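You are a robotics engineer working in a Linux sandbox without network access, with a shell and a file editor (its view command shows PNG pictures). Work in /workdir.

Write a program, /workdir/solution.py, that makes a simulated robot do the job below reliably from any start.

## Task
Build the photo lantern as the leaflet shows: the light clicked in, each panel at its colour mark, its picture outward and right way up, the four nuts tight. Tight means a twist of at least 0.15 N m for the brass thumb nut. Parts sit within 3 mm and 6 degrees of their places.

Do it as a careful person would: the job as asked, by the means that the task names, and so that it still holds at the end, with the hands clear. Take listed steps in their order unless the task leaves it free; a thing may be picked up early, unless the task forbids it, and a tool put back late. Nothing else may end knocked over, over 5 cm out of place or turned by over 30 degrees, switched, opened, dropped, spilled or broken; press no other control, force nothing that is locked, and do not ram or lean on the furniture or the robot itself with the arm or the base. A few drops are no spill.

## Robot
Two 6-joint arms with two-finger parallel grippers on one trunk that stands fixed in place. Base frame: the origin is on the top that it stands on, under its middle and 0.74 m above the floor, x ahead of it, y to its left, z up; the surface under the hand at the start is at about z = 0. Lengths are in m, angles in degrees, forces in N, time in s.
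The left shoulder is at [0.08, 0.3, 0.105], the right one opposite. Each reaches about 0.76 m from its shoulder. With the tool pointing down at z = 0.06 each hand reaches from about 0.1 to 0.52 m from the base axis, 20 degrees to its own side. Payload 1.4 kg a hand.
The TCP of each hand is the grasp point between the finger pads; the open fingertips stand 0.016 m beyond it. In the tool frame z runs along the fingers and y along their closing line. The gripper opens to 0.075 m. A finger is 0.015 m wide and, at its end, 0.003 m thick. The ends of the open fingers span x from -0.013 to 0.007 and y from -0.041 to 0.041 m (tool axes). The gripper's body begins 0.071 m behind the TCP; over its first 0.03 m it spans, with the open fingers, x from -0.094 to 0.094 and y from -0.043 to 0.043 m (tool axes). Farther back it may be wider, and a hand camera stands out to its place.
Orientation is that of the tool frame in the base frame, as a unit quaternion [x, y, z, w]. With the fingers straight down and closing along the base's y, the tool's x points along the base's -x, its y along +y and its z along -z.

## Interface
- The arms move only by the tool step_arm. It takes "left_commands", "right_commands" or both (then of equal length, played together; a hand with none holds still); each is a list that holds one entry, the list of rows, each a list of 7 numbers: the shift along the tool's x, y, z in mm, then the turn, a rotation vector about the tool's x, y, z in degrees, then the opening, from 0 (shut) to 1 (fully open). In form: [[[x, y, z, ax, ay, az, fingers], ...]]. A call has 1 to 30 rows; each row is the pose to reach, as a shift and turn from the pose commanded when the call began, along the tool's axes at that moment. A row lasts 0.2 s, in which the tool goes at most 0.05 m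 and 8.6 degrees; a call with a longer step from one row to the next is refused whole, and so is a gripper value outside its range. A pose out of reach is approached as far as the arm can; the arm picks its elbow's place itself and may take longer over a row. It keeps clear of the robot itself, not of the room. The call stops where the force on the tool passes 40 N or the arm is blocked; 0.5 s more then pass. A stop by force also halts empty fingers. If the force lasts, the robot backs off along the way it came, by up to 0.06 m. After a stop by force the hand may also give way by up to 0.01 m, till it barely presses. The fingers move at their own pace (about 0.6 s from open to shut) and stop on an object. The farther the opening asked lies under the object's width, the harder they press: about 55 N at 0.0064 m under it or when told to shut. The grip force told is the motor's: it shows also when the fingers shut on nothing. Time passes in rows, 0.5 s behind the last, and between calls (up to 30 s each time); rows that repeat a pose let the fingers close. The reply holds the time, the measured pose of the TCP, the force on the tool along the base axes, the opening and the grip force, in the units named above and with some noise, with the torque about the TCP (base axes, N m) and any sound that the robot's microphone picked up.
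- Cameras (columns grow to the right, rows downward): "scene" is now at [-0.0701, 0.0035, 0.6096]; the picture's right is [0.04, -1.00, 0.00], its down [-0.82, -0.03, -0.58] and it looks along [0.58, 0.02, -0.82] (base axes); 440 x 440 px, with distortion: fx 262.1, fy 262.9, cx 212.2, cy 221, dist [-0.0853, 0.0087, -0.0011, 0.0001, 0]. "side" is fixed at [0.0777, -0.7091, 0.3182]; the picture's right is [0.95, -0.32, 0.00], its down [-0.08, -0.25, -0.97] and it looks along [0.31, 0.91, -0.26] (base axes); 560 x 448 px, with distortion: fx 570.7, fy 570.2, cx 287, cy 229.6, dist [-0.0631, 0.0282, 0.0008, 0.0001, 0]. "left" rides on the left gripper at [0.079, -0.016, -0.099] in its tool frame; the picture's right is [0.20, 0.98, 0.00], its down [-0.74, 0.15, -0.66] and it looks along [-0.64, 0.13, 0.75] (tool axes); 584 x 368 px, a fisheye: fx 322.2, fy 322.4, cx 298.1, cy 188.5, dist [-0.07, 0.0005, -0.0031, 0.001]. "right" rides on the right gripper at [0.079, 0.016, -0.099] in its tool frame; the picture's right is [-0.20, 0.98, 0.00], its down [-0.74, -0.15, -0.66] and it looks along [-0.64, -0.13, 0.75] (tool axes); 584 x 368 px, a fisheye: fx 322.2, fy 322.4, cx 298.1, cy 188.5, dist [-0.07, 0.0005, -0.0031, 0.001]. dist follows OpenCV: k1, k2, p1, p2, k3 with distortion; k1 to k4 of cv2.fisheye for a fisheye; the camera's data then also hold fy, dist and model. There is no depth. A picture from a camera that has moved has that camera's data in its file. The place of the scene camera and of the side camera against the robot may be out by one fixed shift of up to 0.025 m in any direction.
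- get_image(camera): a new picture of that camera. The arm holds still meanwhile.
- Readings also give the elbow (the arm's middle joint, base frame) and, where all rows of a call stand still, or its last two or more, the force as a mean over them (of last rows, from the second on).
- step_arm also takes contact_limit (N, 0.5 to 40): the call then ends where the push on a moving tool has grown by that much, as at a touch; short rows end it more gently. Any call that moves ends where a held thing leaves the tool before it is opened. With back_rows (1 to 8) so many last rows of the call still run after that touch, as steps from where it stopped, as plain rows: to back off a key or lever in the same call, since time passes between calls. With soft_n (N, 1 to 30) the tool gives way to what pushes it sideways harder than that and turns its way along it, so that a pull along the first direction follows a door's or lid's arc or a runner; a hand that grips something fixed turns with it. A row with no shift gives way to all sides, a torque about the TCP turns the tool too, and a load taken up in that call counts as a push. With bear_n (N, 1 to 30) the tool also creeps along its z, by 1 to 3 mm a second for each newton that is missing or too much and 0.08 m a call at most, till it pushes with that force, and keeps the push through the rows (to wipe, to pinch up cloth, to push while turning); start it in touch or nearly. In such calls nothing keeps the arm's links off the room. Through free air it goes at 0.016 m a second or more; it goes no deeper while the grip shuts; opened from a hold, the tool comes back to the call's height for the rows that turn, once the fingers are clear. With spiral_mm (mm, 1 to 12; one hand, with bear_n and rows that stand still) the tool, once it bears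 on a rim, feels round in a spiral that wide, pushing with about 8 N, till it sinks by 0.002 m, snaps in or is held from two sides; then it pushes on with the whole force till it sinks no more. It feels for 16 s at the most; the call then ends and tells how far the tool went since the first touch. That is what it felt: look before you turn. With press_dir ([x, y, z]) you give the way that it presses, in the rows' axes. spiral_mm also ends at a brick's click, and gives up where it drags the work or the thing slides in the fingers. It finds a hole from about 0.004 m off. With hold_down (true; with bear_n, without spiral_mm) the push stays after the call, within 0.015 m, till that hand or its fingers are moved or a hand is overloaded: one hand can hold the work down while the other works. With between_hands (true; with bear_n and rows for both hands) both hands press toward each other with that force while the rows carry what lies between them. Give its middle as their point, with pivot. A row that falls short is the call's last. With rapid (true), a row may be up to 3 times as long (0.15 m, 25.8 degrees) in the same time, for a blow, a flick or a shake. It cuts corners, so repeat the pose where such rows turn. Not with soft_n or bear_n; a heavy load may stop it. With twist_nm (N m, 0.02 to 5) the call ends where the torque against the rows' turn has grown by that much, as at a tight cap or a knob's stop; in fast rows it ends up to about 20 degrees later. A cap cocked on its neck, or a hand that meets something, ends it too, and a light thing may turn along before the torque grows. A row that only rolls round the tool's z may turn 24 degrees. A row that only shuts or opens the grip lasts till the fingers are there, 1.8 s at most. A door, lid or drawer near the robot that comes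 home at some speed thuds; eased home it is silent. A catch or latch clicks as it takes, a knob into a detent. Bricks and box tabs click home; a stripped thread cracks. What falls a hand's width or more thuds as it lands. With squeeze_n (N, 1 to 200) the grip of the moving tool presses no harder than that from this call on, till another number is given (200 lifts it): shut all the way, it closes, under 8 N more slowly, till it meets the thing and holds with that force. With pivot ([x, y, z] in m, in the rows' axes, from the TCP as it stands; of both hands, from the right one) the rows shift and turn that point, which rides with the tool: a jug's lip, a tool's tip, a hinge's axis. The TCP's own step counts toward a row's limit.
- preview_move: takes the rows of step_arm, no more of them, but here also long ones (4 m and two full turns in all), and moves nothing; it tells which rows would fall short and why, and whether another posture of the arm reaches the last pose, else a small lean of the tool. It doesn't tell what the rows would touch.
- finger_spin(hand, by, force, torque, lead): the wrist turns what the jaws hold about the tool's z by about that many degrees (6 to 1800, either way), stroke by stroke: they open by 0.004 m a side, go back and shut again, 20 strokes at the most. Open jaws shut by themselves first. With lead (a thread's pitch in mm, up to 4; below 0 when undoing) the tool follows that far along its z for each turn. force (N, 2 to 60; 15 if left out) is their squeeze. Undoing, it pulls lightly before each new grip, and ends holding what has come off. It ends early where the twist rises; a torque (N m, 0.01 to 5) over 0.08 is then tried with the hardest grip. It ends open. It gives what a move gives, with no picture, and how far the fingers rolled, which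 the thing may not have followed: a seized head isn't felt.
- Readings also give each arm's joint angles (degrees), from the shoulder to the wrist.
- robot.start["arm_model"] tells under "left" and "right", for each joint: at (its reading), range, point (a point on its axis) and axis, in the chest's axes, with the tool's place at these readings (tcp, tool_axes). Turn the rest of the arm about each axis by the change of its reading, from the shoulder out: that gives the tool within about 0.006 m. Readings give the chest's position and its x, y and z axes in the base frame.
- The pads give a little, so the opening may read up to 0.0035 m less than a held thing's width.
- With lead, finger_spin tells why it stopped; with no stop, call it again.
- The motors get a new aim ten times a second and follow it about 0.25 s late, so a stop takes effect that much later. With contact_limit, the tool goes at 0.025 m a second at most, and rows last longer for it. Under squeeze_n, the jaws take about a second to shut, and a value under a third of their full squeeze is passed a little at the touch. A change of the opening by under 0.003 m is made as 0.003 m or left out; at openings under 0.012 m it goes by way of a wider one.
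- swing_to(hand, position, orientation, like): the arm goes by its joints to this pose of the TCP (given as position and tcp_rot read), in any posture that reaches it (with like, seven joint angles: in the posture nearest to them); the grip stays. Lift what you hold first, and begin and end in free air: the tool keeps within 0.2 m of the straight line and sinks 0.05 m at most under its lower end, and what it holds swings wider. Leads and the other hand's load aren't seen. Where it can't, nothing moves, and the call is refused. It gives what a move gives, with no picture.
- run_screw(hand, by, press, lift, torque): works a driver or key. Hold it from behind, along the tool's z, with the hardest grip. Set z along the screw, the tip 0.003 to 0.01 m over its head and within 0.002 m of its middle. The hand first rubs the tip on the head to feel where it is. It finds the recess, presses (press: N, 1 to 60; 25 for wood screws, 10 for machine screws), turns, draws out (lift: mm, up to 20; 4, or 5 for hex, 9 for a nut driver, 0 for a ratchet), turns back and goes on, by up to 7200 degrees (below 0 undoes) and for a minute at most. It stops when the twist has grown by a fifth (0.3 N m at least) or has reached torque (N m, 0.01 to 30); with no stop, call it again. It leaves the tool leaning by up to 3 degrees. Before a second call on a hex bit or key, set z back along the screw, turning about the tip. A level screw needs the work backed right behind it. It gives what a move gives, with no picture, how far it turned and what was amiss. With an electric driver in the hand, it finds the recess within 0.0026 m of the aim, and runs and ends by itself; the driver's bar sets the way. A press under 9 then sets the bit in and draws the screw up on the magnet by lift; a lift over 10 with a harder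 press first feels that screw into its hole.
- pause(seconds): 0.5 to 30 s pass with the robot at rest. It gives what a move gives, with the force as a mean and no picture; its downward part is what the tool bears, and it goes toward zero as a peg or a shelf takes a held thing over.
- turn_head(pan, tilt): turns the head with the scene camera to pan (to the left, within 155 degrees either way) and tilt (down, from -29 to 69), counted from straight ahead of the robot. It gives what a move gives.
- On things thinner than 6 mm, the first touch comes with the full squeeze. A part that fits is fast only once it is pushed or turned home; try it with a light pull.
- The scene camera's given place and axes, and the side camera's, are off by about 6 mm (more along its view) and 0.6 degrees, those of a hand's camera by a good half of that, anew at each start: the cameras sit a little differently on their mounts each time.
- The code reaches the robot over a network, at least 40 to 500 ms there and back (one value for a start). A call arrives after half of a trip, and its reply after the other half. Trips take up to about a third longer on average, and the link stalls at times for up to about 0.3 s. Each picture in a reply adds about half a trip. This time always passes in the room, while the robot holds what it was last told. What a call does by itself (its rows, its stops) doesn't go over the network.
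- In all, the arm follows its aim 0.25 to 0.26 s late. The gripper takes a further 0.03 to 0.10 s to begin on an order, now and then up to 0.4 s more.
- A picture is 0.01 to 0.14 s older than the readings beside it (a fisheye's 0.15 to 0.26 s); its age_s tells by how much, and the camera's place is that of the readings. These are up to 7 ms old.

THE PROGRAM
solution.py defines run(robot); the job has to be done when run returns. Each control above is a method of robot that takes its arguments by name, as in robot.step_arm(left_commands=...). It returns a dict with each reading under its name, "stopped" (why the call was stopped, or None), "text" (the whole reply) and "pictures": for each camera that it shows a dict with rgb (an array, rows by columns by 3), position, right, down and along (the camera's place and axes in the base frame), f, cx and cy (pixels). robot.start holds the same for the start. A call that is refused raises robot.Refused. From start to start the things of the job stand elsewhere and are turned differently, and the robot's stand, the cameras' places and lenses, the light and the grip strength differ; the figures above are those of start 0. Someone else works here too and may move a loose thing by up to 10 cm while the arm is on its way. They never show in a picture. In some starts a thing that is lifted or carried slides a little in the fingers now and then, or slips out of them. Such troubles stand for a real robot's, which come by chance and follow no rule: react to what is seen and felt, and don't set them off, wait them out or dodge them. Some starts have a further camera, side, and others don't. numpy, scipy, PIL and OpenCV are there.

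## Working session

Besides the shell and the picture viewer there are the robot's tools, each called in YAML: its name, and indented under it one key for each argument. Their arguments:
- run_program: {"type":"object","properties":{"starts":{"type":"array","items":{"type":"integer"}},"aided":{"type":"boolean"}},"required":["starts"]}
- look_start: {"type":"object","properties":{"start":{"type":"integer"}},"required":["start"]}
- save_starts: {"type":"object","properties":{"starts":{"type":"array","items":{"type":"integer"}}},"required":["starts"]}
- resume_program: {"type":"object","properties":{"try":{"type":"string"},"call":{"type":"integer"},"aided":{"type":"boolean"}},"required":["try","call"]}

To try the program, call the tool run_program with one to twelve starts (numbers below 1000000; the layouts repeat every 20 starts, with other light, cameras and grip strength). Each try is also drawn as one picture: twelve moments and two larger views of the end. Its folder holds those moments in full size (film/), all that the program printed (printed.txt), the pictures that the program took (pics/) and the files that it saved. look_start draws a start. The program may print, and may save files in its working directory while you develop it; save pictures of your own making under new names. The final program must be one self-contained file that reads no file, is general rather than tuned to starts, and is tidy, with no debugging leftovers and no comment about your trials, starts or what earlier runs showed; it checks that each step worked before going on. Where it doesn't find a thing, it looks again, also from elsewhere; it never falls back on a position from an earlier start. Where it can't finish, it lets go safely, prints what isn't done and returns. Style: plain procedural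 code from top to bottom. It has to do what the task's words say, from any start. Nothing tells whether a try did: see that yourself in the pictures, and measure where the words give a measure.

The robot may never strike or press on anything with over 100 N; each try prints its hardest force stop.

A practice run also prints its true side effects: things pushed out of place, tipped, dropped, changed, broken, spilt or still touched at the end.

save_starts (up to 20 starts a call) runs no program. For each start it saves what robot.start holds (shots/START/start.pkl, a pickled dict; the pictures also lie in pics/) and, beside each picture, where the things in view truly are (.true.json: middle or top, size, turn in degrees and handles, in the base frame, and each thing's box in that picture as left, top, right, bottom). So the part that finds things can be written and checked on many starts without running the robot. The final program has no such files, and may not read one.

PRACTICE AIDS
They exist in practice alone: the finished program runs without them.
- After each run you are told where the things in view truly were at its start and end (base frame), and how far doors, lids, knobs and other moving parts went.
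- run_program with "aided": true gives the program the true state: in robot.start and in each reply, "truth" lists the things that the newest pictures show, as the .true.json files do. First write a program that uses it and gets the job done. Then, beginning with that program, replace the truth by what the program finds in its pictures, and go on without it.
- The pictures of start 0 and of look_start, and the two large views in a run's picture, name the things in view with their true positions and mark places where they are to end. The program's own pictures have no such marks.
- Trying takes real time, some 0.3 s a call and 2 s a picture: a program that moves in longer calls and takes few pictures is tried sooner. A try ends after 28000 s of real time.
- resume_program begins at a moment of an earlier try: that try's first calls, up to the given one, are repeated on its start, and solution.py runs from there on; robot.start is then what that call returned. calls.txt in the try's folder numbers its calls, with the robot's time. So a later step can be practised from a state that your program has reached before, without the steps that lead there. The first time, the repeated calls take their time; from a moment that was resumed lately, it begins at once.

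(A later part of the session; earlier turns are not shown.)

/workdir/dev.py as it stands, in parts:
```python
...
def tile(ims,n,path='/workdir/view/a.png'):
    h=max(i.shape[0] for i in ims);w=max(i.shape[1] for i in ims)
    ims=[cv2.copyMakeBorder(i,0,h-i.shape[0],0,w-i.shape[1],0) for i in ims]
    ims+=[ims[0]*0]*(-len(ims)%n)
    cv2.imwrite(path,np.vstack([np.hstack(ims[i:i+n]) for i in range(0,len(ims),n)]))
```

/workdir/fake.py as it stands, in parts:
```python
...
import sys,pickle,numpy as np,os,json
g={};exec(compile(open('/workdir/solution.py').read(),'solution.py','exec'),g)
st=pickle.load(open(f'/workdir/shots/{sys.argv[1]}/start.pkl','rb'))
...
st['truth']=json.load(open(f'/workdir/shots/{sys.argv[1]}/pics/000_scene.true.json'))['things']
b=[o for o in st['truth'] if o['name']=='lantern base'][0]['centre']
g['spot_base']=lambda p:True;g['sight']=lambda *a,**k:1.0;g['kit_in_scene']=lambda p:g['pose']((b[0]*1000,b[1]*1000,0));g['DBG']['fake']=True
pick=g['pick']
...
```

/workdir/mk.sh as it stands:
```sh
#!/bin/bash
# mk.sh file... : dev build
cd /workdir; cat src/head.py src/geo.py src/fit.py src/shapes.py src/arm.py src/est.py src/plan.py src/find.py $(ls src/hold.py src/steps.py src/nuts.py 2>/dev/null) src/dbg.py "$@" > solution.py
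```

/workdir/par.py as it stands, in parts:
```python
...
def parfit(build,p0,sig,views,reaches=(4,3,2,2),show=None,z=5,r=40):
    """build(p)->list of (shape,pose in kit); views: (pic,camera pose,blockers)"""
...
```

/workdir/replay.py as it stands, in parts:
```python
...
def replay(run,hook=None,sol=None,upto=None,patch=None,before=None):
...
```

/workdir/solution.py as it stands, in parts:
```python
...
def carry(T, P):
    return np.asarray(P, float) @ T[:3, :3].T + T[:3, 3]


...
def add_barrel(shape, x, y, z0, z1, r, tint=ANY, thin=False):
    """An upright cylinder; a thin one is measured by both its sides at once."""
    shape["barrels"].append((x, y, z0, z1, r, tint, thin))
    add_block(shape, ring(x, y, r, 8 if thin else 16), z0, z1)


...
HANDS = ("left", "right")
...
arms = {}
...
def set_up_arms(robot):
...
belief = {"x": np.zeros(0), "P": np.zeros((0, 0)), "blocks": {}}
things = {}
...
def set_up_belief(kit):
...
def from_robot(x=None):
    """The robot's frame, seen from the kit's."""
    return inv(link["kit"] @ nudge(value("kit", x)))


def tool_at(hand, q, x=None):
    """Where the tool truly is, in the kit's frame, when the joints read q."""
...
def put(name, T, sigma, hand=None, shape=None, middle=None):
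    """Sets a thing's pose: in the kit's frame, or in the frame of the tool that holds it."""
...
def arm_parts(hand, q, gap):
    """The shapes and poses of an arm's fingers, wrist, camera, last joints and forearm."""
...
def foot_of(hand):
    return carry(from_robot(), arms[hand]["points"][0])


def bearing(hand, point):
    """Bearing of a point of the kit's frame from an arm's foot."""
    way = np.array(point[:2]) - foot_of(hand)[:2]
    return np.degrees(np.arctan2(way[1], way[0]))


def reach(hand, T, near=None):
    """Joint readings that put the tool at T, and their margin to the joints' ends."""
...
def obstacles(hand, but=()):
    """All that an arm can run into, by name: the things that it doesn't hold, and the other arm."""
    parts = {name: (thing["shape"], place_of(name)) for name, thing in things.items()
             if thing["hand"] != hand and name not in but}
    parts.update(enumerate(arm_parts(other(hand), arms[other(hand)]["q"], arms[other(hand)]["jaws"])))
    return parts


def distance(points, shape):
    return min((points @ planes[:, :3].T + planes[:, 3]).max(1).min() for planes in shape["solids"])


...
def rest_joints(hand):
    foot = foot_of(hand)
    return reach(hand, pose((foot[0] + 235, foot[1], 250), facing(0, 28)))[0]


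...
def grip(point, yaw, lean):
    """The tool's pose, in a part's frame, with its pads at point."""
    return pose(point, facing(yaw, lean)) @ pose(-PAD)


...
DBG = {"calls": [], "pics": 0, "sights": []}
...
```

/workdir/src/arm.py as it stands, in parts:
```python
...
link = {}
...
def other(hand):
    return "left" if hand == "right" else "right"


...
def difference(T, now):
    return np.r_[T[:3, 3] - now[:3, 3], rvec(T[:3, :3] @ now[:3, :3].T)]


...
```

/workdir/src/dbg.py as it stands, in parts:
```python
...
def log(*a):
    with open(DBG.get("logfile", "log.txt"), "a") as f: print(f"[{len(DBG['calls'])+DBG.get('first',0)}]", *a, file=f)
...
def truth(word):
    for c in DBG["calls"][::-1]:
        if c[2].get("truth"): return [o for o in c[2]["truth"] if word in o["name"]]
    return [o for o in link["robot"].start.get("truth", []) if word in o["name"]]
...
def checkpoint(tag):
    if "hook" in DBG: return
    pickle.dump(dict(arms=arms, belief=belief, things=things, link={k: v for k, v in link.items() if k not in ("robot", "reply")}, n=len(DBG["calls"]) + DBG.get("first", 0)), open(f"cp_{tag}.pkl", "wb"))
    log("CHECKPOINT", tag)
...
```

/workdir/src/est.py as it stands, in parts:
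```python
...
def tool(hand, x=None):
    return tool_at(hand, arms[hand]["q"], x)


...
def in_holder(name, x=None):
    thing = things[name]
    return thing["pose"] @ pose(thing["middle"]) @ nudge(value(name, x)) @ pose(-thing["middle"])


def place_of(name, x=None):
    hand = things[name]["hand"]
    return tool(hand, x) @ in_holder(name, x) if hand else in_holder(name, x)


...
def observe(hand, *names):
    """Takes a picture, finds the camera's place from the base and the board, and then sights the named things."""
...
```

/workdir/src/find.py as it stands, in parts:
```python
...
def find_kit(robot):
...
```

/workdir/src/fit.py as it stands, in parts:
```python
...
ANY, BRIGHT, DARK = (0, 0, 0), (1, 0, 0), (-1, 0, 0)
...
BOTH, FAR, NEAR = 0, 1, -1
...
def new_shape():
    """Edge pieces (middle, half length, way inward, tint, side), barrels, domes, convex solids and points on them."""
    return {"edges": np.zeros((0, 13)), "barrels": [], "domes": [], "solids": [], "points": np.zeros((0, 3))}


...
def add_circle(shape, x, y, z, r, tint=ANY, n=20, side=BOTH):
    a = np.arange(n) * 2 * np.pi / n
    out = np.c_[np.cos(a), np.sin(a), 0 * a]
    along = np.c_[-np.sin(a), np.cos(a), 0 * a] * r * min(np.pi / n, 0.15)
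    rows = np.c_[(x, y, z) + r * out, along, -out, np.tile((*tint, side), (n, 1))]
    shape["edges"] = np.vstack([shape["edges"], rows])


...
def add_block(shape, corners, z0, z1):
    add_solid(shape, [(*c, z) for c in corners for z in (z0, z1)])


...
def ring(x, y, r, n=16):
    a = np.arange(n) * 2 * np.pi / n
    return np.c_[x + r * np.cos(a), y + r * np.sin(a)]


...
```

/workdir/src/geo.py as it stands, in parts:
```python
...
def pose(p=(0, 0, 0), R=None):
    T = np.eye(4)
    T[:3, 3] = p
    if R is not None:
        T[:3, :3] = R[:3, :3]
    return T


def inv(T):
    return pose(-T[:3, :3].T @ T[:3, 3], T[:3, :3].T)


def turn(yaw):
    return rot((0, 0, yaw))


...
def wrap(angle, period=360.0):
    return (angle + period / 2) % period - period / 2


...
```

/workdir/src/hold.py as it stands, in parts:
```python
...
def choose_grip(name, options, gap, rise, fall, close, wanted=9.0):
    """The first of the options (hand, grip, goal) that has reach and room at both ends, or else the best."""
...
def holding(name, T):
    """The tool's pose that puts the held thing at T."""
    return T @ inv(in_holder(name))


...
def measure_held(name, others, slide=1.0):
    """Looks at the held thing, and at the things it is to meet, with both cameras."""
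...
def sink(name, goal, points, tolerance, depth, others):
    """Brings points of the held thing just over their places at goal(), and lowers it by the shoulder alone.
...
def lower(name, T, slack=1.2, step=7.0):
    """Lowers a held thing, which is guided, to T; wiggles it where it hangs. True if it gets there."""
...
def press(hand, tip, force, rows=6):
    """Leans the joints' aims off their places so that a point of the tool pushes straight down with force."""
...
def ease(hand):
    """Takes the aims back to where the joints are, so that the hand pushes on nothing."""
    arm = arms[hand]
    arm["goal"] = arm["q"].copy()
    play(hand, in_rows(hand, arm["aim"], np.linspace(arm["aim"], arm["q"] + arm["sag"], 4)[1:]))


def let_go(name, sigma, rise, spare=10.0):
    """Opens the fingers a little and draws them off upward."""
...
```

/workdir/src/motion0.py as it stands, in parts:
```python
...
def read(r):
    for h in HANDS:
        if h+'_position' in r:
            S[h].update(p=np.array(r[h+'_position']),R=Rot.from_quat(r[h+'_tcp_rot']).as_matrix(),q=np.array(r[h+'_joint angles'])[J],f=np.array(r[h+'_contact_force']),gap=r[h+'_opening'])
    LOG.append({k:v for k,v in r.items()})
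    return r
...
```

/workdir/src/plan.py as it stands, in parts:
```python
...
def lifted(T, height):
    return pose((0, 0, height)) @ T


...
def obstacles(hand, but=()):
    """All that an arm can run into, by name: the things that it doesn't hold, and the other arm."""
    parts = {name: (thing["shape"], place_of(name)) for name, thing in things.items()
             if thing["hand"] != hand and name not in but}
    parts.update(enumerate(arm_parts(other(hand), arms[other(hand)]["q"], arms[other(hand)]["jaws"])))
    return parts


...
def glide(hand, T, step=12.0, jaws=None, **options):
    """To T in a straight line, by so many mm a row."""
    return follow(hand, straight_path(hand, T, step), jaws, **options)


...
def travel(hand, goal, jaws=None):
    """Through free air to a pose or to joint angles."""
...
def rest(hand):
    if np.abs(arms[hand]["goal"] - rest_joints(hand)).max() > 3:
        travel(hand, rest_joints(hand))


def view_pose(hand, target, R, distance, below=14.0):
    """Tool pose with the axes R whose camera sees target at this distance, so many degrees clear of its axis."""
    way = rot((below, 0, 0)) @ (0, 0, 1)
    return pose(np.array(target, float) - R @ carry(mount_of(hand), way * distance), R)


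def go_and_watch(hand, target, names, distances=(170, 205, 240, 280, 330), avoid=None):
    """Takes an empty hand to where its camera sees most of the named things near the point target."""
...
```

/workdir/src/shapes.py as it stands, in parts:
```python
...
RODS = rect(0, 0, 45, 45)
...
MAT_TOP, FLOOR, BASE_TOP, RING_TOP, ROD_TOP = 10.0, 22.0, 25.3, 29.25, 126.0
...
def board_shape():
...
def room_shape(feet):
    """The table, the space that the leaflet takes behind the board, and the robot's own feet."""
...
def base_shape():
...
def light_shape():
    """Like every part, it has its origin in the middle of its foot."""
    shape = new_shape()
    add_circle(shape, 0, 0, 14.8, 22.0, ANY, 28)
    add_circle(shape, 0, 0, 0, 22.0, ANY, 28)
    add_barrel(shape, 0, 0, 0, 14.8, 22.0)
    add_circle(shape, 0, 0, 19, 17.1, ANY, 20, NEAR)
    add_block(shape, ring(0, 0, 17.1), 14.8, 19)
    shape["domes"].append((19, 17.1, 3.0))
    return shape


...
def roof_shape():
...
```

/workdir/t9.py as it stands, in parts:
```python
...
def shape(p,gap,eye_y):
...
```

```bash
cd /workdir; sed -n '/CHECKPOINT kit/,$p' runs/010_start0/log.txt | cut -c1-230
```

```text
[22] CHECKPOINT kit
[22] grip light 1.0 left fingers [ 0.37  0.07 -0.93] [-4.59 -0.84 21.7 ]
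[22] chosen 1.2799575328826904 [ 0.19 -0.32 -0.93]
[22]    route left [0, 7, 6] 0
[24]    sight left board ok 0.95 21 z2=1.3 [ 0.32 -0.47  0.56 -0.14 -0.07  0.11]
[24]    sight left light ok 0.93 62 z2=2.2 [ 0.71  1.05  0.77  0.11 -0.08 -0.  ]
[26]    arrived [-0.87  0.24 -0.37  0.16  0.26 -0.16]
[27]    sight left light ok 0.90 54 z2=0.3 [-0.47  0.11  0.06  0.03  0.1   0.  ]
[29]    held at [-2.45  0.18  7.44] gap 42.3 [0.08 0.01 0.  ]
[30]    route left [0, 3, 6] 0
[32]    watch right ['light', 'base'] [-129.65   50.65   55.    240.  ]
[32]    route right [0, 10, 6] 0
[34]    sight left base ok 0.82 156 z2=1.2 [-0.12  0.75 -0.02 -0.05  0.08  0.01]
[34]    sight left board ok 0.61 36 z2=0.7 [ 0.17 -0.07 -0.03 -0.02 -0.04 -0.03]
[34]    sight left light ok 0.69 25 z2=1.3 [-0.52  0.12  1.1   0.13 -0.03 -0.15]
[35]    sight right base ok 0.63 127 z2=1.5 [ 0.91  0.76  0.11 -0.09 -0.08  0.12]
[35]    sight right board ok 0.76 72 z2=0.8 [-0.1  -0.11  0.11  0.01 -0.1   0.05]
[35]    sight right light BAD 0.49 20 z2=1.9 [-0.54 -0.3   0.52 -0.08  0.04  0.08]
[35] CHECKPOINT over
[36]    home 0 [ 0.37 -1.02] z 5.2
[38]    sight left base ok 0.83 151 z2=6.4 [-0.57 -0.3  -0.01 -0.04  0.01 -0.01]
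[38]    sight left board ok 0.67 43 z2=1.3 [ 0.11 -0.1  -0.05  0.03  0.04 -0.06]
[38]    sight left light ok 0.63 22 z2=0.1 [-0.06  0.01  0.05  0.06 -0.02 -0.05]
[39]    sight right base ok 0.67 114 z2=10.3 [ 0.15  0.01 -0.68  0.02 -0.07 -0.01]
[39]    sight right board ok 0.76 70 z2=6.1 [-0.3  -0.33 -0.26 -0.1  -0.02  0.02]
[39]    sight right light ok 0.60 25 z2=0.6 [-0.24 -0.14  0.09  0.01  0.03 -0.  ]
[39]    home 1 [0.37 0.11] z 3.3
[40]    home 2 [-0.91  0.23] z 3.3
[41]    home 3 [-0.29 -1.12] z 2.3
[42]    home 4 [ 0.09 -0.49] z 3.2
[43]    home 5 [-0.16  0.69] z 4.3
[44]    home 6 [-0.11 -0.73] z 2.8
[45]    home 7 [ 0.64 -0.32] z 3.1
[46]    home 8 [ 0.57 -0.52] z 3.4
[47]    home 9 [0.1 0.3] z 3.7
[48]    sank [ 0.01  0.33 -1.64] [-1.4  0.2  2.5]
[49] wiggled [ 1.51  0.64  2.26 -0.32 -0.3   0.38]
[50]    home 0 [-0.67 -1.69] z 3.6
[52]    sight left base ok 0.79 145 z2=9.3 [ 0.21  0.55 -0.07 -0.06  0.06 -0.01]
[52]    sight left board ok 0.61 38 z2=0.6 [-0.02 -0.06 -0.    0.01  0.04 -0.06]
[52]    sight left light ok 0.65 22 z2=0.1 [-0.03 -0.   -0.06  0.06 -0.05 -0.04]
[53]    sight right base ok 0.64 112 z2=5.5 [ 0.08  0.01  0.43 -0.03  0.02  0.05]
[53]    sight right board ok 0.77 72 z2=2.2 [ 0.12  0.06  0.2   0.04  0.   -0.  ]
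[53]    sight right light BAD 0.44 18 z2=0.2 [-0.06 -0.03  0.13  0.01 -0.04 -0.  ]
[53]    home 1 [0.86 1.23] z 5.4
[54]    home 2 [-0.09  0.13] z 3.1
[55]    sank [-0.03  0.   -1.75] [-0.6  0.4  1.6]
[56] wiggled [ 1.12 -0.29  2.66 -0.34 -0.03  0.33]
[57]    home 0 [ 0.2  -1.78] z 4.4
[59]    sight left base ok 0.81 148 z2=4.5 [ 0.31  0.29  0.1  -0.05  0.03  0.  ]
[59]    sight left board ok 0.64 41 z2=0.7 [ 0.05 -0.08 -0.02  0.02  0.02 -0.05]
[59]    sight left light ok 0.68 25 z2=0.3 [ 0.02  0.02  0.13  0.05 -0.08 -0.03]
[60]    sight right base ok 0.65 109 z2=0.9 [ 0.11 -0.08  0.11 -0.02  0.01  0.02]
[60]    sight right board ok 0.77 71 z2=0.5 [ 0.05 -0.01  0.1   0.01 -0.02  0.  ]
[60]    sight right light ok 0.57 23 z2=0.1 [-0.08 -0.03  0.06 -0.01 -0.    0.01]
[60]    home 1 [-1.06 -0.48] z 2.8
[61]    home 2 [0.8  0.76] z 4.8
[62]    home 3 [0.75 0.91] z 3.9
[63]    home 4 [0.47 0.23] z 4.2
[64]    home 5 [-0.29 -0.67] z 2.6
[65]    home 6 [1.57 0.12] z 3.9
[66]    home 7 [ 0.26 -0.16] z 3.8
[67]    sank [-0.47 -0.11 -1.7 ] [-0.8  0.9  2. ]
[68] wiggled [ 0.76 -0.45  2.54 -0.18 -0.09  0.02]
[68] CHECKPOINT sunk
[69] press 4 [-0.37 -0.53  1.92 -0.21  0.07 -0.04] [ 0.8 -1.4  4.6] [ 0.05 -0.05  0.02] [-0.07  1.18  0.67  2.23  0.28 -0.11]
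[70] press 8 [-2.37 -0.73  1.   -0.03  0.36 -0.27] [ 1.  -1.4  8.4] [ 0.   -0.08 -0.01] [-0.2   2.17  1.8   4.25  0.38  0.06]
[71] press 12 [-4.34  0.48 -0.37  0.22  0.84 -0.31] [ 1.4 -1.6 11.8] [-0.03 -0.04  0.01] [0.05 3.34 2.67 6.31 0.61 0.01]
[72] press 16 [-5.35  0.67 -1.36  0.31  1.11 -0.38] [ 0.7 -1.8 15.1] [-0.03 -0.08 -0.03] [-0.07  4.44  3.71  8.51  0.78  0.06]
[73]    TEXT ['heard: snap']
[73] press 20 [-7.11  1.68 -4.54  0.72  1.7  -0.45] [-0.3 -2.3 18.3] [-0.09 -0.45  0.05] [-0.02  5.26  4.62 10.44  0.99  0.09]
[74] press 25 [-10.     1.58  -9.27   1.18   2.45  -0.75] [ 2.2 -3.5 23. ] [-0.11 -0.17  0.04] [-0.22  6.4   5.73 12.72  1.39  0.09]
[75] press 30 [-10.59   1.56 -10.73   1.31   2.73  -0.75] [ 1.8 -1.9 30.6] [-0.11 -0.11  0.03] [-0.01  8.2   7.   14.46  1.62 -0.09]
[79]    sight right base ok 0.66 103 z2=0.8 [-0.06  0.16  0.06 -0.    0.01  0.02]
[79]    sight right board ok 0.77 71 z2=0.4 [ 0.07 -0.06  0.05  0.    0.01  0.01]
[79]    sight right light ok 0.64 35 z2=0.6 [ 0.1   0.01  1.4   0.26 -0.25 -0.  ]
[80]    sight left base ok 0.85 135 z2=6.7 [-1.02 -0.51 -0.21  0.01  0.07 -0.08]
[80]    sight left board ok 0.64 49 z2=0.3 [ 0.03 -0.    0.04  0.01 -0.05 -0.02]
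[80]    sight left light ok 0.87 45 z2=9.8 [-1.49  2.35 -0.53 -0.2  -0.16 -0.01]
[80] light [ -0.03  -0.27  27.02  -0.04   0.07 -71.11]
[80] CHECKPOINT light
```

```bash
cd /workdir && OMP_NUM_THREADS=1 python3 sv.py runs/010_start0 light 30 90 400 4; ls runs/010_start0 runs/010_start0/film; tail -3 runs/010_start0/calls.txt
```

```text
10
runs/010_start0:
calls.txt
cp_kit.pkl
cp_light.pkl
cp_over.pkl
cp_sunk.pkl
film
film.png
log.pkl
log.txt
pics
printed.txt
solution.py

runs/010_start0/film:
00_0s.png
01_13s.png
02_27s.png
03_42s.png
04_54s.png
05_68s.png
06_86s.png
07_99s.png
08_113s.png
09_128s.png
10_147s.png
11_156s.png
78 154.7 s step_arm
79 154.9 s get_image
80 155.6 s get_image
```

View /workdir/view/a.png

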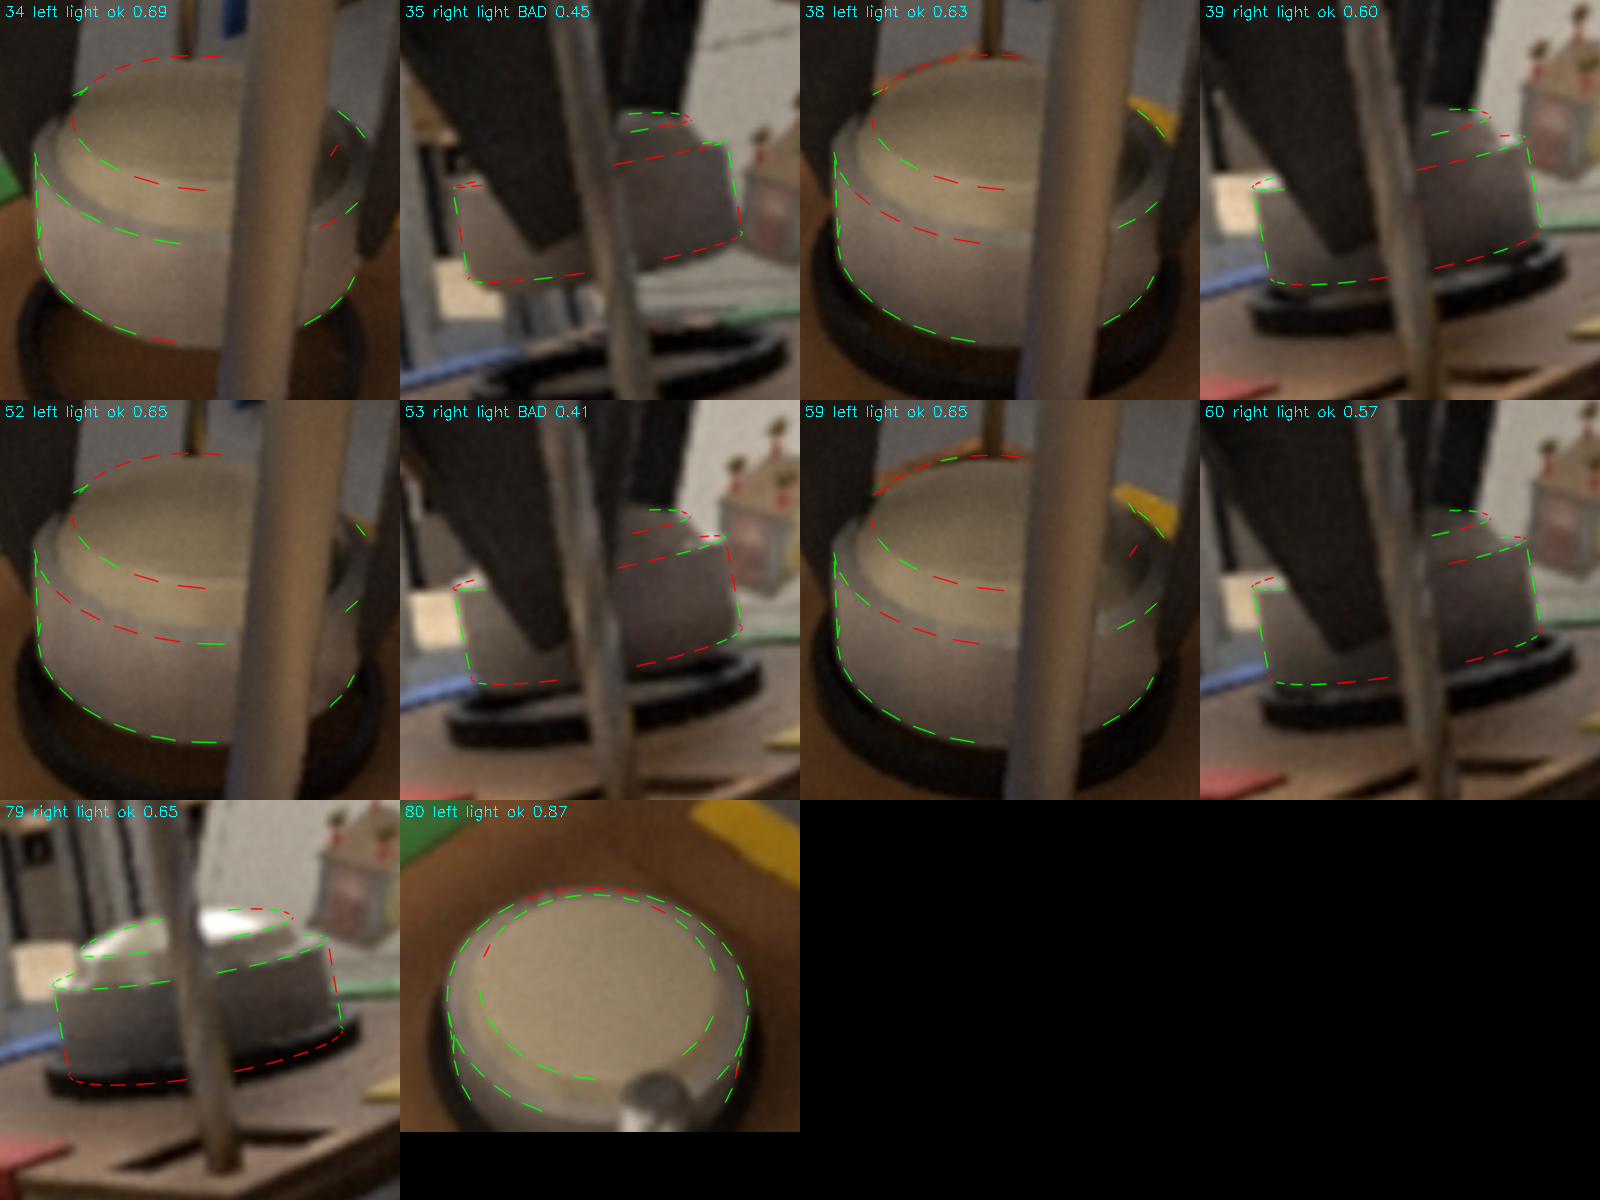

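```bash
cd /workdir && cat > t11.py <<'EOF'
from par import *
from replay import replay
V={}
def hook(g,pic,name,view,z,good):
    if name=='light': V[pic['n']]=(pic,inv(g['place_of']('light'))@g['tool'](pic['hand'])@g['mount_of'](pic['hand']),view[3])
try:replay('runs/010_start0',hook)
except Exception:pass
def light(p):
    s=new_shape()
    add_circle(s,0,0,p['h'],p['r'],ANY,28);add_circle(s,0,0,0,p['r'],ANY,28);s['barrels'].append((0,0,0,17,p['r'],ANY,False))
    add_block(s,ring(0,0,p['r']),0,p['h'])
    add_circle(s,0,0,p['cz'],p['cr'],ANY,24,NEAR);add_block(s,ring(0,0,p['cr']),p['h'],p['cz'])
    s['domes'].append((p['dz'],p['dr'],p['dh']))
    return [(s,pose((p['x'],p['y'],p['z'])))]
p,ims=parfit(light,dict(x=0,y=0,z=0,r=21.9,h=16,cz=20.5,cr=17.3,dz=20.5,dr=17.3,dh=3),dict(px=1.5,r=.1),[V[k] for k in (27,34,35,38,39,52,53,59,60,80)],reaches=(4,3,2,2),r=65,z=2.5)
tile(ims,5)
EOF
OMP_NUM_THREADS=1 python3 t11.py
```

```text
x=-0.75(0.28) y=-0.26(0.27) z=0.62(0.30) r=21.93(0.05) h=14.67(0.10) cz=21.24(0.18) cr=19.12(0.23) dz=19.27(0.88) dr=17.13(1.49) dh=2.25(1.23) share 0.66 px [ 0.1 -0.4  0.7  1.5  0.3  0.   0.  -0.1  0.  -0.2 -0.2 -0.1 -0.3 -0.2 -0.1  0.2 -0.6 -0.2 -0.7 -0.2]
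```

View /workdir/view/a.png

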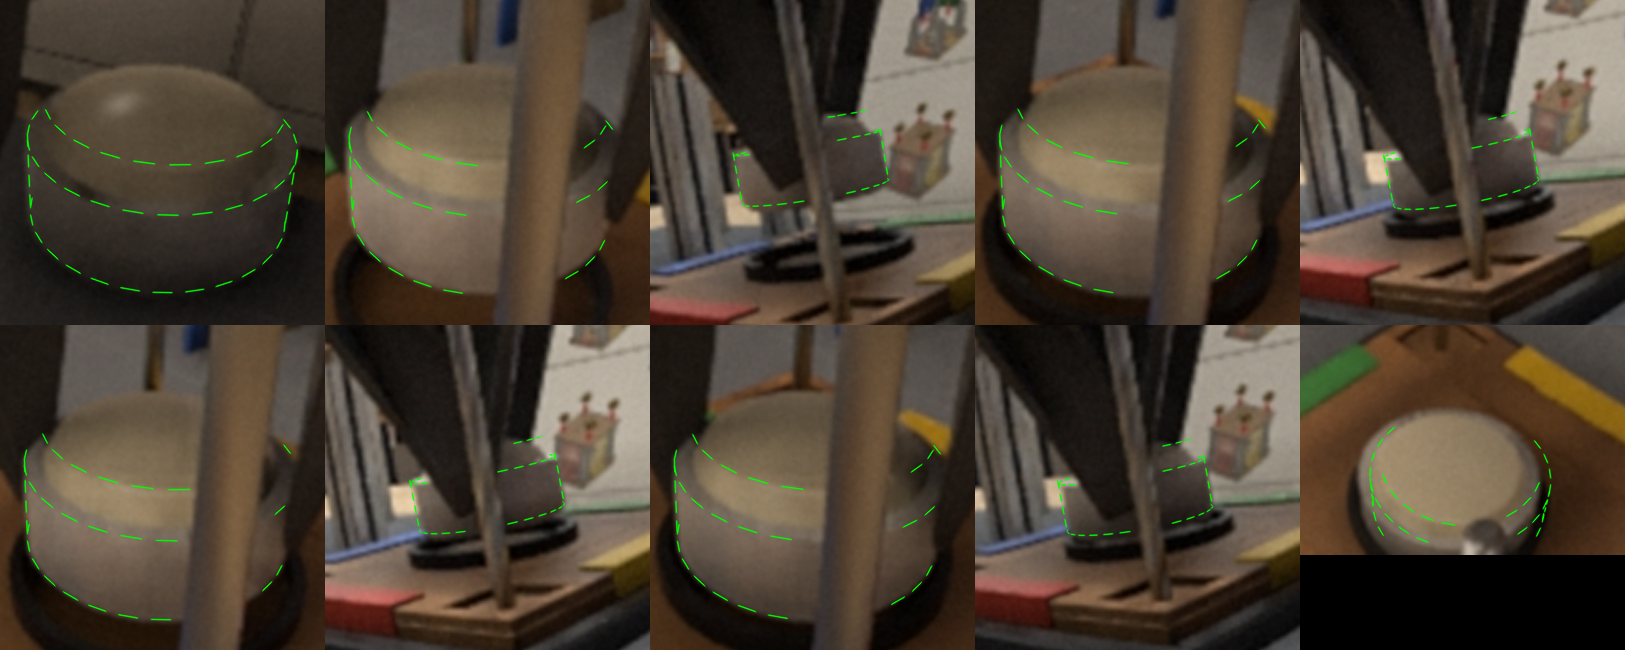

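```bash
cd /workdir && python3 - <<'EOF'
s=open('src/shapes.py').read()
s=s.replace('''    add_circle(shape, 0, 0, 14.8, 22.0, ANY, 28)
    add_circle(shape, 0, 0, 0, 22.0, ANY, 28)
    add_barrel(shape, 0, 0, 0, 14.8, 22.0)
    add_circle(shape, 0, 0, 19, 17.1, ANY, 20, NEAR)
    add_block(shape, ring(0, 0, 17.1), 14.8, 19)
    shape["domes"].append((19, 17.1, 3.0))
''','''    add_circle(shape, 0, 0, 15.2, 21.95, ANY, 28)
    add_circle(shape, 0, 0, 0, 21.95, ANY, 28)
    add_barrel(shape, 0, 0, 0, 15.2, 21.95)
    add_circle(shape, 0, 0, 20.1, 17.5, ANY, 16, NEAR)
    add_block(shape, ring(0, 0, 17), 15.2, 19.3)
    shape["domes"].append((19.5, 17.2, 3.0))
''')
open('src/shapes.py','w').write(s)
EOF
./mk.sh src/exp5.py
cat > env.py <<'EOF'
"""setup(n): namespace of solution.py with the kit of layout n placed, no robot"""
import pickle,json,numpy as np
exec(compile(open('/workdir/solution.py').read(),'solution.py','exec'))
DBG['logfile']='/dev/null'
def setup(n):
    st=pickle.load(open(f'/workdir/shots/{n}/start.pkl','rb'))
    st['truth']=json.load(open(f'/workdir/shots/{n}/pics/000_scene.true.json'))['things']
    class R: start=st
    things.clear();belief.update(x=np.zeros(0),P=np.zeros((0,0)),blocks={})
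    set_up_arms(R);b=[o for o in st['truth'] if o['name']=='lantern base'][0]['centre']
    set_up_belief(pose((b[0]*1000,b[1]*1000,0)))
    put("base", pose(), np.full(6, 0.01), shape=base_shape(), middle=(0, 0, 50))
    put("board", pose(), np.zeros(6), shape=board_shape())
    put("room", pose(), np.zeros(6), shape=room_shape([foot_of("left"), foot_of("right"), from_robot()[:3, 3]]))
    for h in HANDS:
        arms[h]['q']=rest_joints(h);arms[h]['goal']=arms[h]['q'].copy();arms[h]['slack']=arms[h]['q'].copy()
    return st
EOF
cat > t12.py <<'EOF'
from env import *
for n in (4,0,1,2):
    setup(n);around=obstacles('left')
    if n==4:print(arms['left']['limits'].T)
    for rod in RODS:
        print('layout',n,'rod',rod)
        for lean in (8,14,20,26,32,40):
            # highest grip at which the entry is in reach, with free yaw / at yaw 0 / -90
            def hmax(yaws):
                for h in range(88,20,-3):
                    if any(reach('left',pose((*rod,ROD_TOP+8))@grip((0,0,h),y,lean))[1]>1.5 for y in yaws):return h
            def hmin(yaw):
                for h in range(40,120,3):
                    q,m=reach('left',pose((*rod,FLOOR))@grip((0,0,h),yaw,lean))
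                    a={k:v for k,v in around.items()}
                    T=tool_at('left',q)
                    if m>1 and min(distance(carry(inv(P),np.array([(*r,z) for r in RODS if (r!=rod).any() for z in range(30,127,3)],float)),s) for s,P in arm_parts('left',q,30))>8:return h
            b=bearing('left',rod)
            print('   lean',lean,'entry hmax free',hmax(b+np.array([0,-20,20])),'y0',hmax([0]),'y-90',hmax([-90]),' bottom hmin y0',hmin(0),'y-90',hmin(-90))
    break
EOF
time OMP_NUM_THREADS=1 python3 t12.py
```

```text
[[-148.  -88.    2.  -88.    2. -118.]
 [ 173.  118.  175.   88.  178.  118.]]
layout 4 rod [45. 45.]
   lean 8 entry hmax free None y0 None y-90 None  bottom hmin y0 40 y-90 40
   lean 14 entry hmax free 40 y0 25 y-90 None  bottom hmin y0 40 y-90 40
   lean 20 entry hmax free 76 y0 52 y-90 43  bottom hmin y0 40 y-90 40
   lean 26 entry hmax free 88 y0 79 y-90 67  bottom hmin y0 40 y-90 40
   lean 32 entry hmax free 88 y0 88 y-90 88  bottom hmin y0 40 y-90 40
   lean 40 entry hmax free 88 y0 88 y-90 88  bottom hmin y0 40 y-90 40
layout 4 rod [-45.  45.]
   lean 8 entry hmax free 40 y0 31 y-90 34  bottom hmin y0 40 y-90 40
   lean 14 entry hmax free 70 y0 49 y-90 58  bottom hmin y0 40 y-90 40
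   lean 20 entry hmax free 88 y0 70 y-90 82  bottom hmin y0 40 y-90 40
   lean 26 entry hmax free 88 y0 88 y-90 88  bottom hmin y0 40 y-90 40
   lean 32 entry hmax free 88 y0 88 y-90 88  bottom hmin y0 40 y-90 40
   lean 40 entry hmax free 88 y0 88 y-90 88  bottom hmin y0 40 y-90 40
layout 4 rod [-45. -45.]
   lean 8 entry hmax free None y0 None y-90 None  bottom hmin y0 40 y-90 40
   lean 14 entry hmax free 31 y0 None y-90 22  bottom hmin y0 40 y-90 40
   lean 20 entry hmax free 70 y0 25 y-90 55  bottom hmin y0 40 y-90 40
   lean 26 entry hmax free 88 y0 43 y-90 85  bottom hmin y0 40 y-90 40
   lean 32 entry hmax free 88 y0 61 y-90 88  bottom hmin y0 40 y-90 40
   lean 40 entry hmax free 88 y0 88 y-90 88  bottom hmin y0 40 y-90 40
layout 4 rod [ 45. -45.]
   lean 8 entry hmax free None y0 None y-90 None  bottom hmin y0 None y-90 None
   lean 14 entry hmax free None y0 None y-90 None  bottom hmin y0 40 y-90 40
   lean 20 entry hmax free 22 y0 None y-90 None  bottom hmin y0 40 y-90 40
   lean 26 entry hmax free 61 y0 None y-90 31  bottom hmin y0 40 y-90 40
   lean 32 entry hmax free 88 y0 46 y-90 61  bottom hmin y0 40 y-90 40
   lean 40 entry hmax free 88 y0 82 y-90 88  bottom hmin y0 40 y-90 40
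real	0m6.198s
user	0m5.911s
sys	0m0.051s
```

```bash
cd /workdir && cat > src/steps.py <<'EOF'
# ---------------------------------------------------------------- the steps of the leaflet

def on_base(T):
    return place_of("base") @ T


def carry_over(name, T, rise):
    """Lifts what was just gripped and takes it to T."""
    hand = things[name]["hand"]
    glide(hand, lifted(tool(hand), rise), 8)
    travel(hand, holding(name, T))


def fit_light():
    start = place_of("light")
    options = []
    for lean in (15, 22, 30, 38):
        for hand in sorted(HANDS, key=lambda h: np.linalg.norm(foot_of(h) - start[:3, 3])):
            for end in range(-180, 180, 15):
                for yaw in bearing(hand, start[:3, 3]) + np.array([0, -40, 40]):
                    if abs(wrap(end - bearing(hand, (0, 0)))) < 80:
                        G = inv(pose(R=start)) @ grip((0, 0, 15.5), yaw, lean)
                        options.append((hand, G, pose((0, 0, BASE_TOP), turn(end - yaw) @ start[:3, :3])))
    hand, G, goal = choose_grip("light", options, 52, 35, 105, ("board", "base"))
    if not pick(hand, "light", G, 44, 35, (3, 3, 0.2, 0.2, 0.2, 0.1), False):
        return False
    carry_over("light", lifted(on_base(goal), 105), 35)
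    glide(hand, holding("light", lifted(on_base(goal), 14)))
    go_and_watch(other(hand), (0, 0, 40), ["light", "base"])
    measure_held("light", [])
    link["heard"] = ""
    for _ in range(4):
        if sink("light", lambda: lifted(on_base(goal), RING_TOP - BASE_TOP), [(0, 0, 0)], (0.5, 0.5), 5, []) < 0.9:
            continue
        for force in (12, 19, 25, 32):
            press(hand, in_holder("light")[:3, 3], force, 3)
            if "heard" in link["heard"]:
                break
        ease(hand)
        if "heard" in link["heard"]:
            break
    let_go("light", (1, 1, 2, 1, 1, 0.1), 100, 7)
    put("light", on_base(goal), (1, 1, 1, 1, 1, 0.1))
    observe(hand, "light")
    log("light", difference(place_of("light"), on_base(goal)))  #DBG
    return True


def fit_post(name, rod):
    options = [(hand, grip((0, 0, height), yaw, lean), pose((*rod, FLOOR), turn(end - yaw)))
               for lean in (22, 28, 34, 40, 46) for height in (64, 54) for hand in HANDS
               for yaw in (0, -90, 90) for end in (0, -90, 90)]
    hand, G, goal = choose_grip(name, options, 32, 40, ROD_TOP - FLOOR + 10, ("base",))
    if not pick(hand, name, G, 20, 45, (1, 1, 0.2, 0.3, 0.3, 2), True):
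        return False
    carry_over(name, lifted(on_base(goal), ROD_TOP - FLOOR + 10), 28)
    for _ in range(4):
        if sink(name, lambda: lifted(on_base(goal), ROD_TOP - FLOOR), [(0, 0, 0)], (0.7, 0.7), 8, []) > 4:
            break
    lower(name, on_base(goal))
    let_go(name, (0.6, 0.6, 2, 0.3, 0.3, 1.5), 75)
    observe(hand, name)
    observe(other(hand), name)
    log(name, difference(place_of(name), on_base(goal)))  #DBG
    return True


EOF
cat > src/exp6.py <<'EOF'
def rough(word):
    return [carry(from_robot(), np.array(o['centre'])*1000) for o in truth(word)]
def main(robot):
    find_kit(robot)
    c=rough('puck')[0]
    put('light',pose((c[0],c[1],10)),(3,3,.3,.3,.3,.1),shape=light_shape(),middle=(0,0,10))
    o=truth('roof')[0];c=rough('roof')[0]
    put('roof',pose((c[0],c[1],10),turn(o['yaw'])),(3,3,1,1,1,3),shape=roof_shape(),middle=(0,0,10))
    checkpoint('kit')
    assert fit_light()
    checkpoint('light')
    rest('left');rest('right')
    go_and_watch('right',(0,0,120),['base'],(280,330))
    for k,rod in zip((1,2,0,3),RODS[[3,0,2,1]]):
        assert fit_post('post %d'%k,rod)
        checkpoint('post%d'%k)
    rest('left');rest('right')
    checkpoint('posts')
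EOF
python3 -c "
import json;print([o for o in json.load(open('shots/0/pics/000_scene.true.json'))['things'] if 'roof' in o['name']])"
./mk.sh src/exp6.py; for n in 0 1 2 4; do OMP_NUM_THREADS=1 python3 fake.py $n 1500 | grep -v CHECK; done
```

```text
[{'name': 'lantern roof', 'centre': [0.274, 0.211, 0.028], 'size': [0.12, 0.12, 0.036], 'yaw': -46.0, 'tilt': 0, 'foot_top_z': [0.01, 0.046], 'box': [109, 209, 171, 265]}]
time 224 calls 172
[22] grip light 1.0 left fingers [ 0.37  0.07 -0.93] [-4.59 -0.84 21.7 ]
[32]    watch right ['light', 'base'] [-133.05   50.39   55.    240.  ]
[79] light [ 0.  0. -0.  0.  0.  0.]
[81]    watch right ['base'] [-68.66  20.39  28.   280.  ]
[82] grip post 1 1.0 left fingers [ 0.47  0.   -0.88] [-5.29  0.   59.68]
[104] post 1 [ 0.04 -0.12 -1.56 -0.1  -0.07 -0.03]
[104] grip post 2 1.0 left fingers [ 0.37  0.   -0.93] [-4.66  0.   70.2 ]
[126] post 2 [-0.01 -0.06 -2.26 -0.03 -0.02 -0.04]
[126] grip post 0 1.0 left fingers [ 0.37  0.   -0.93] [-4.66  0.   70.2 ]
[148] post 0 [-0.   -0.07 -2.29 -0.04 -0.01 -0.03]
[148] grip post 3 1.0 left fingers [ 0.37  0.   -0.93] [-4.66  0.   70.2 ]
[170] post 3 [-0.04 -0.01 -2.51 -0.    0.02 -0.04]

time 229 calls 172
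[22] grip light 1.0 right fingers [ 0.26 -0.   -0.97] [-3.87  0.01 22.23]
[32]    watch left ['light', 'base'] [-128.45  -50.41   55.    240.  ]
[79] light [ 0.  0. -0.  0.  0.  0.]
[81]    watch right ['base'] [-65.58  55.94  28.   280.  ]
[82] grip post 1 1.0 left fingers [ 0.37  0.   -0.93] [-4.66  0.   60.2 ]
[104] post 1 [-0.12  0.14 -2.35 -0.02 -0.02 -0.  ]
[104] grip post 2 1.0 left fingers [ 0.37  0.   -0.93] [-4.66  0.   70.2 ]
[126] post 2 [-0.11  0.1  -2.47 -0.   -0.   -0.  ]
[126] grip post 0 1.0 left fingers [ 0.37  0.   -0.93] [-4.66  0.   70.2 ]
[148] post 0 [-0.08  0.14 -2.46 -0.01 -0.    0.  ]
[148] grip post 3 1.0 left fingers [ 0.37  0.   -0.93] [-4.66  0.   70.2 ]
[170] post 3 [-0.06  0.1  -2.44 -0.01 -0.   -0.  ]

time 220 calls 170
[20] grip light 1.0 left fingers [ 0.22 -0.13 -0.97] [-3.33  1.98 22.23]
[30]    watch right ['light', 'base'] [-142.04   24.3    55.    240.  ]
[30]    watch right ['light', 'base'] [-99.44  54.3   55.   280.  ]
[77] light [ 0.  0. -0.  0.  0.  0.]
[79]    watch right ['base'] [-67.86  84.3   28.   280.  ]
[80] grip post 1 1.0 left fingers [ 0.37  0.   -0.93] [-4.66  0.   60.2 ]
[102] post 1 [-0.08 -0.02 -2.24 -0.02 -0.03 -0.01]
[102] grip post 2 1.0 left fingers [ 0.37  0.   -0.93] [-4.66  0.   70.2 ]
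[124] post 2 [-0.05 -0.02 -2.3  -0.03 -0.02 -0.  ]
[124] grip post 0 1.0 left fingers [ 0.37  0.   -0.93] [-4.66  0.   70.2 ]
[146] post 0 [-0.02  0.03 -2.28 -0.03 -0.02 -0.  ]
[146] grip post 3 1.0 left fingers [ 0.37  0.   -0.93] [-4.66  0.   70.2 ]
[168] post 3 [-0.02  0.03 -2.32 -0.02 -0.03 -0.  ]

time 229 calls 172
[22] grip light 1.0 right fingers [ 0.1   0.24 -0.97] [-1.45 -3.59 22.23]
[32]    watch left ['light', 'base'] [-129.72  -49.54   55.    240.  ]
[79] light [ 0.  0. -0.  0.  0.  0.]
[81]    watch right ['base'] [-66.51  15.73  28.   280.  ]
[82] grip post 1 1.0 left fingers [ 0.56  0.   -0.83] [-5.85  0.   69.1 ]
[104] post 1 [ 0.1   0.36 -1.88 -0.03 -0.14  0.01]
[104] grip post 2 1.0 left fingers [ 0.47  0.   -0.88] [-5.29  0.   69.68]
[126] post 2 [-0.14  0.17 -2.36 -0.01 -0.02 -0.02]
[126] grip post 0 1.0 left fingers [ 0.37  0.   -0.93] [-4.66  0.   60.2 ]
[148] post 0 [-0.02  0.06 -1.6  -0.12 -0.08 -0.01]
[148] grip post 3 1.0 left fingers [ 0.37  0.   -0.93] [-4.66  0.   70.2 ]
[170] post 3 [-0.11  0.15 -2.52 -0.   -0.01 -0.01]
```

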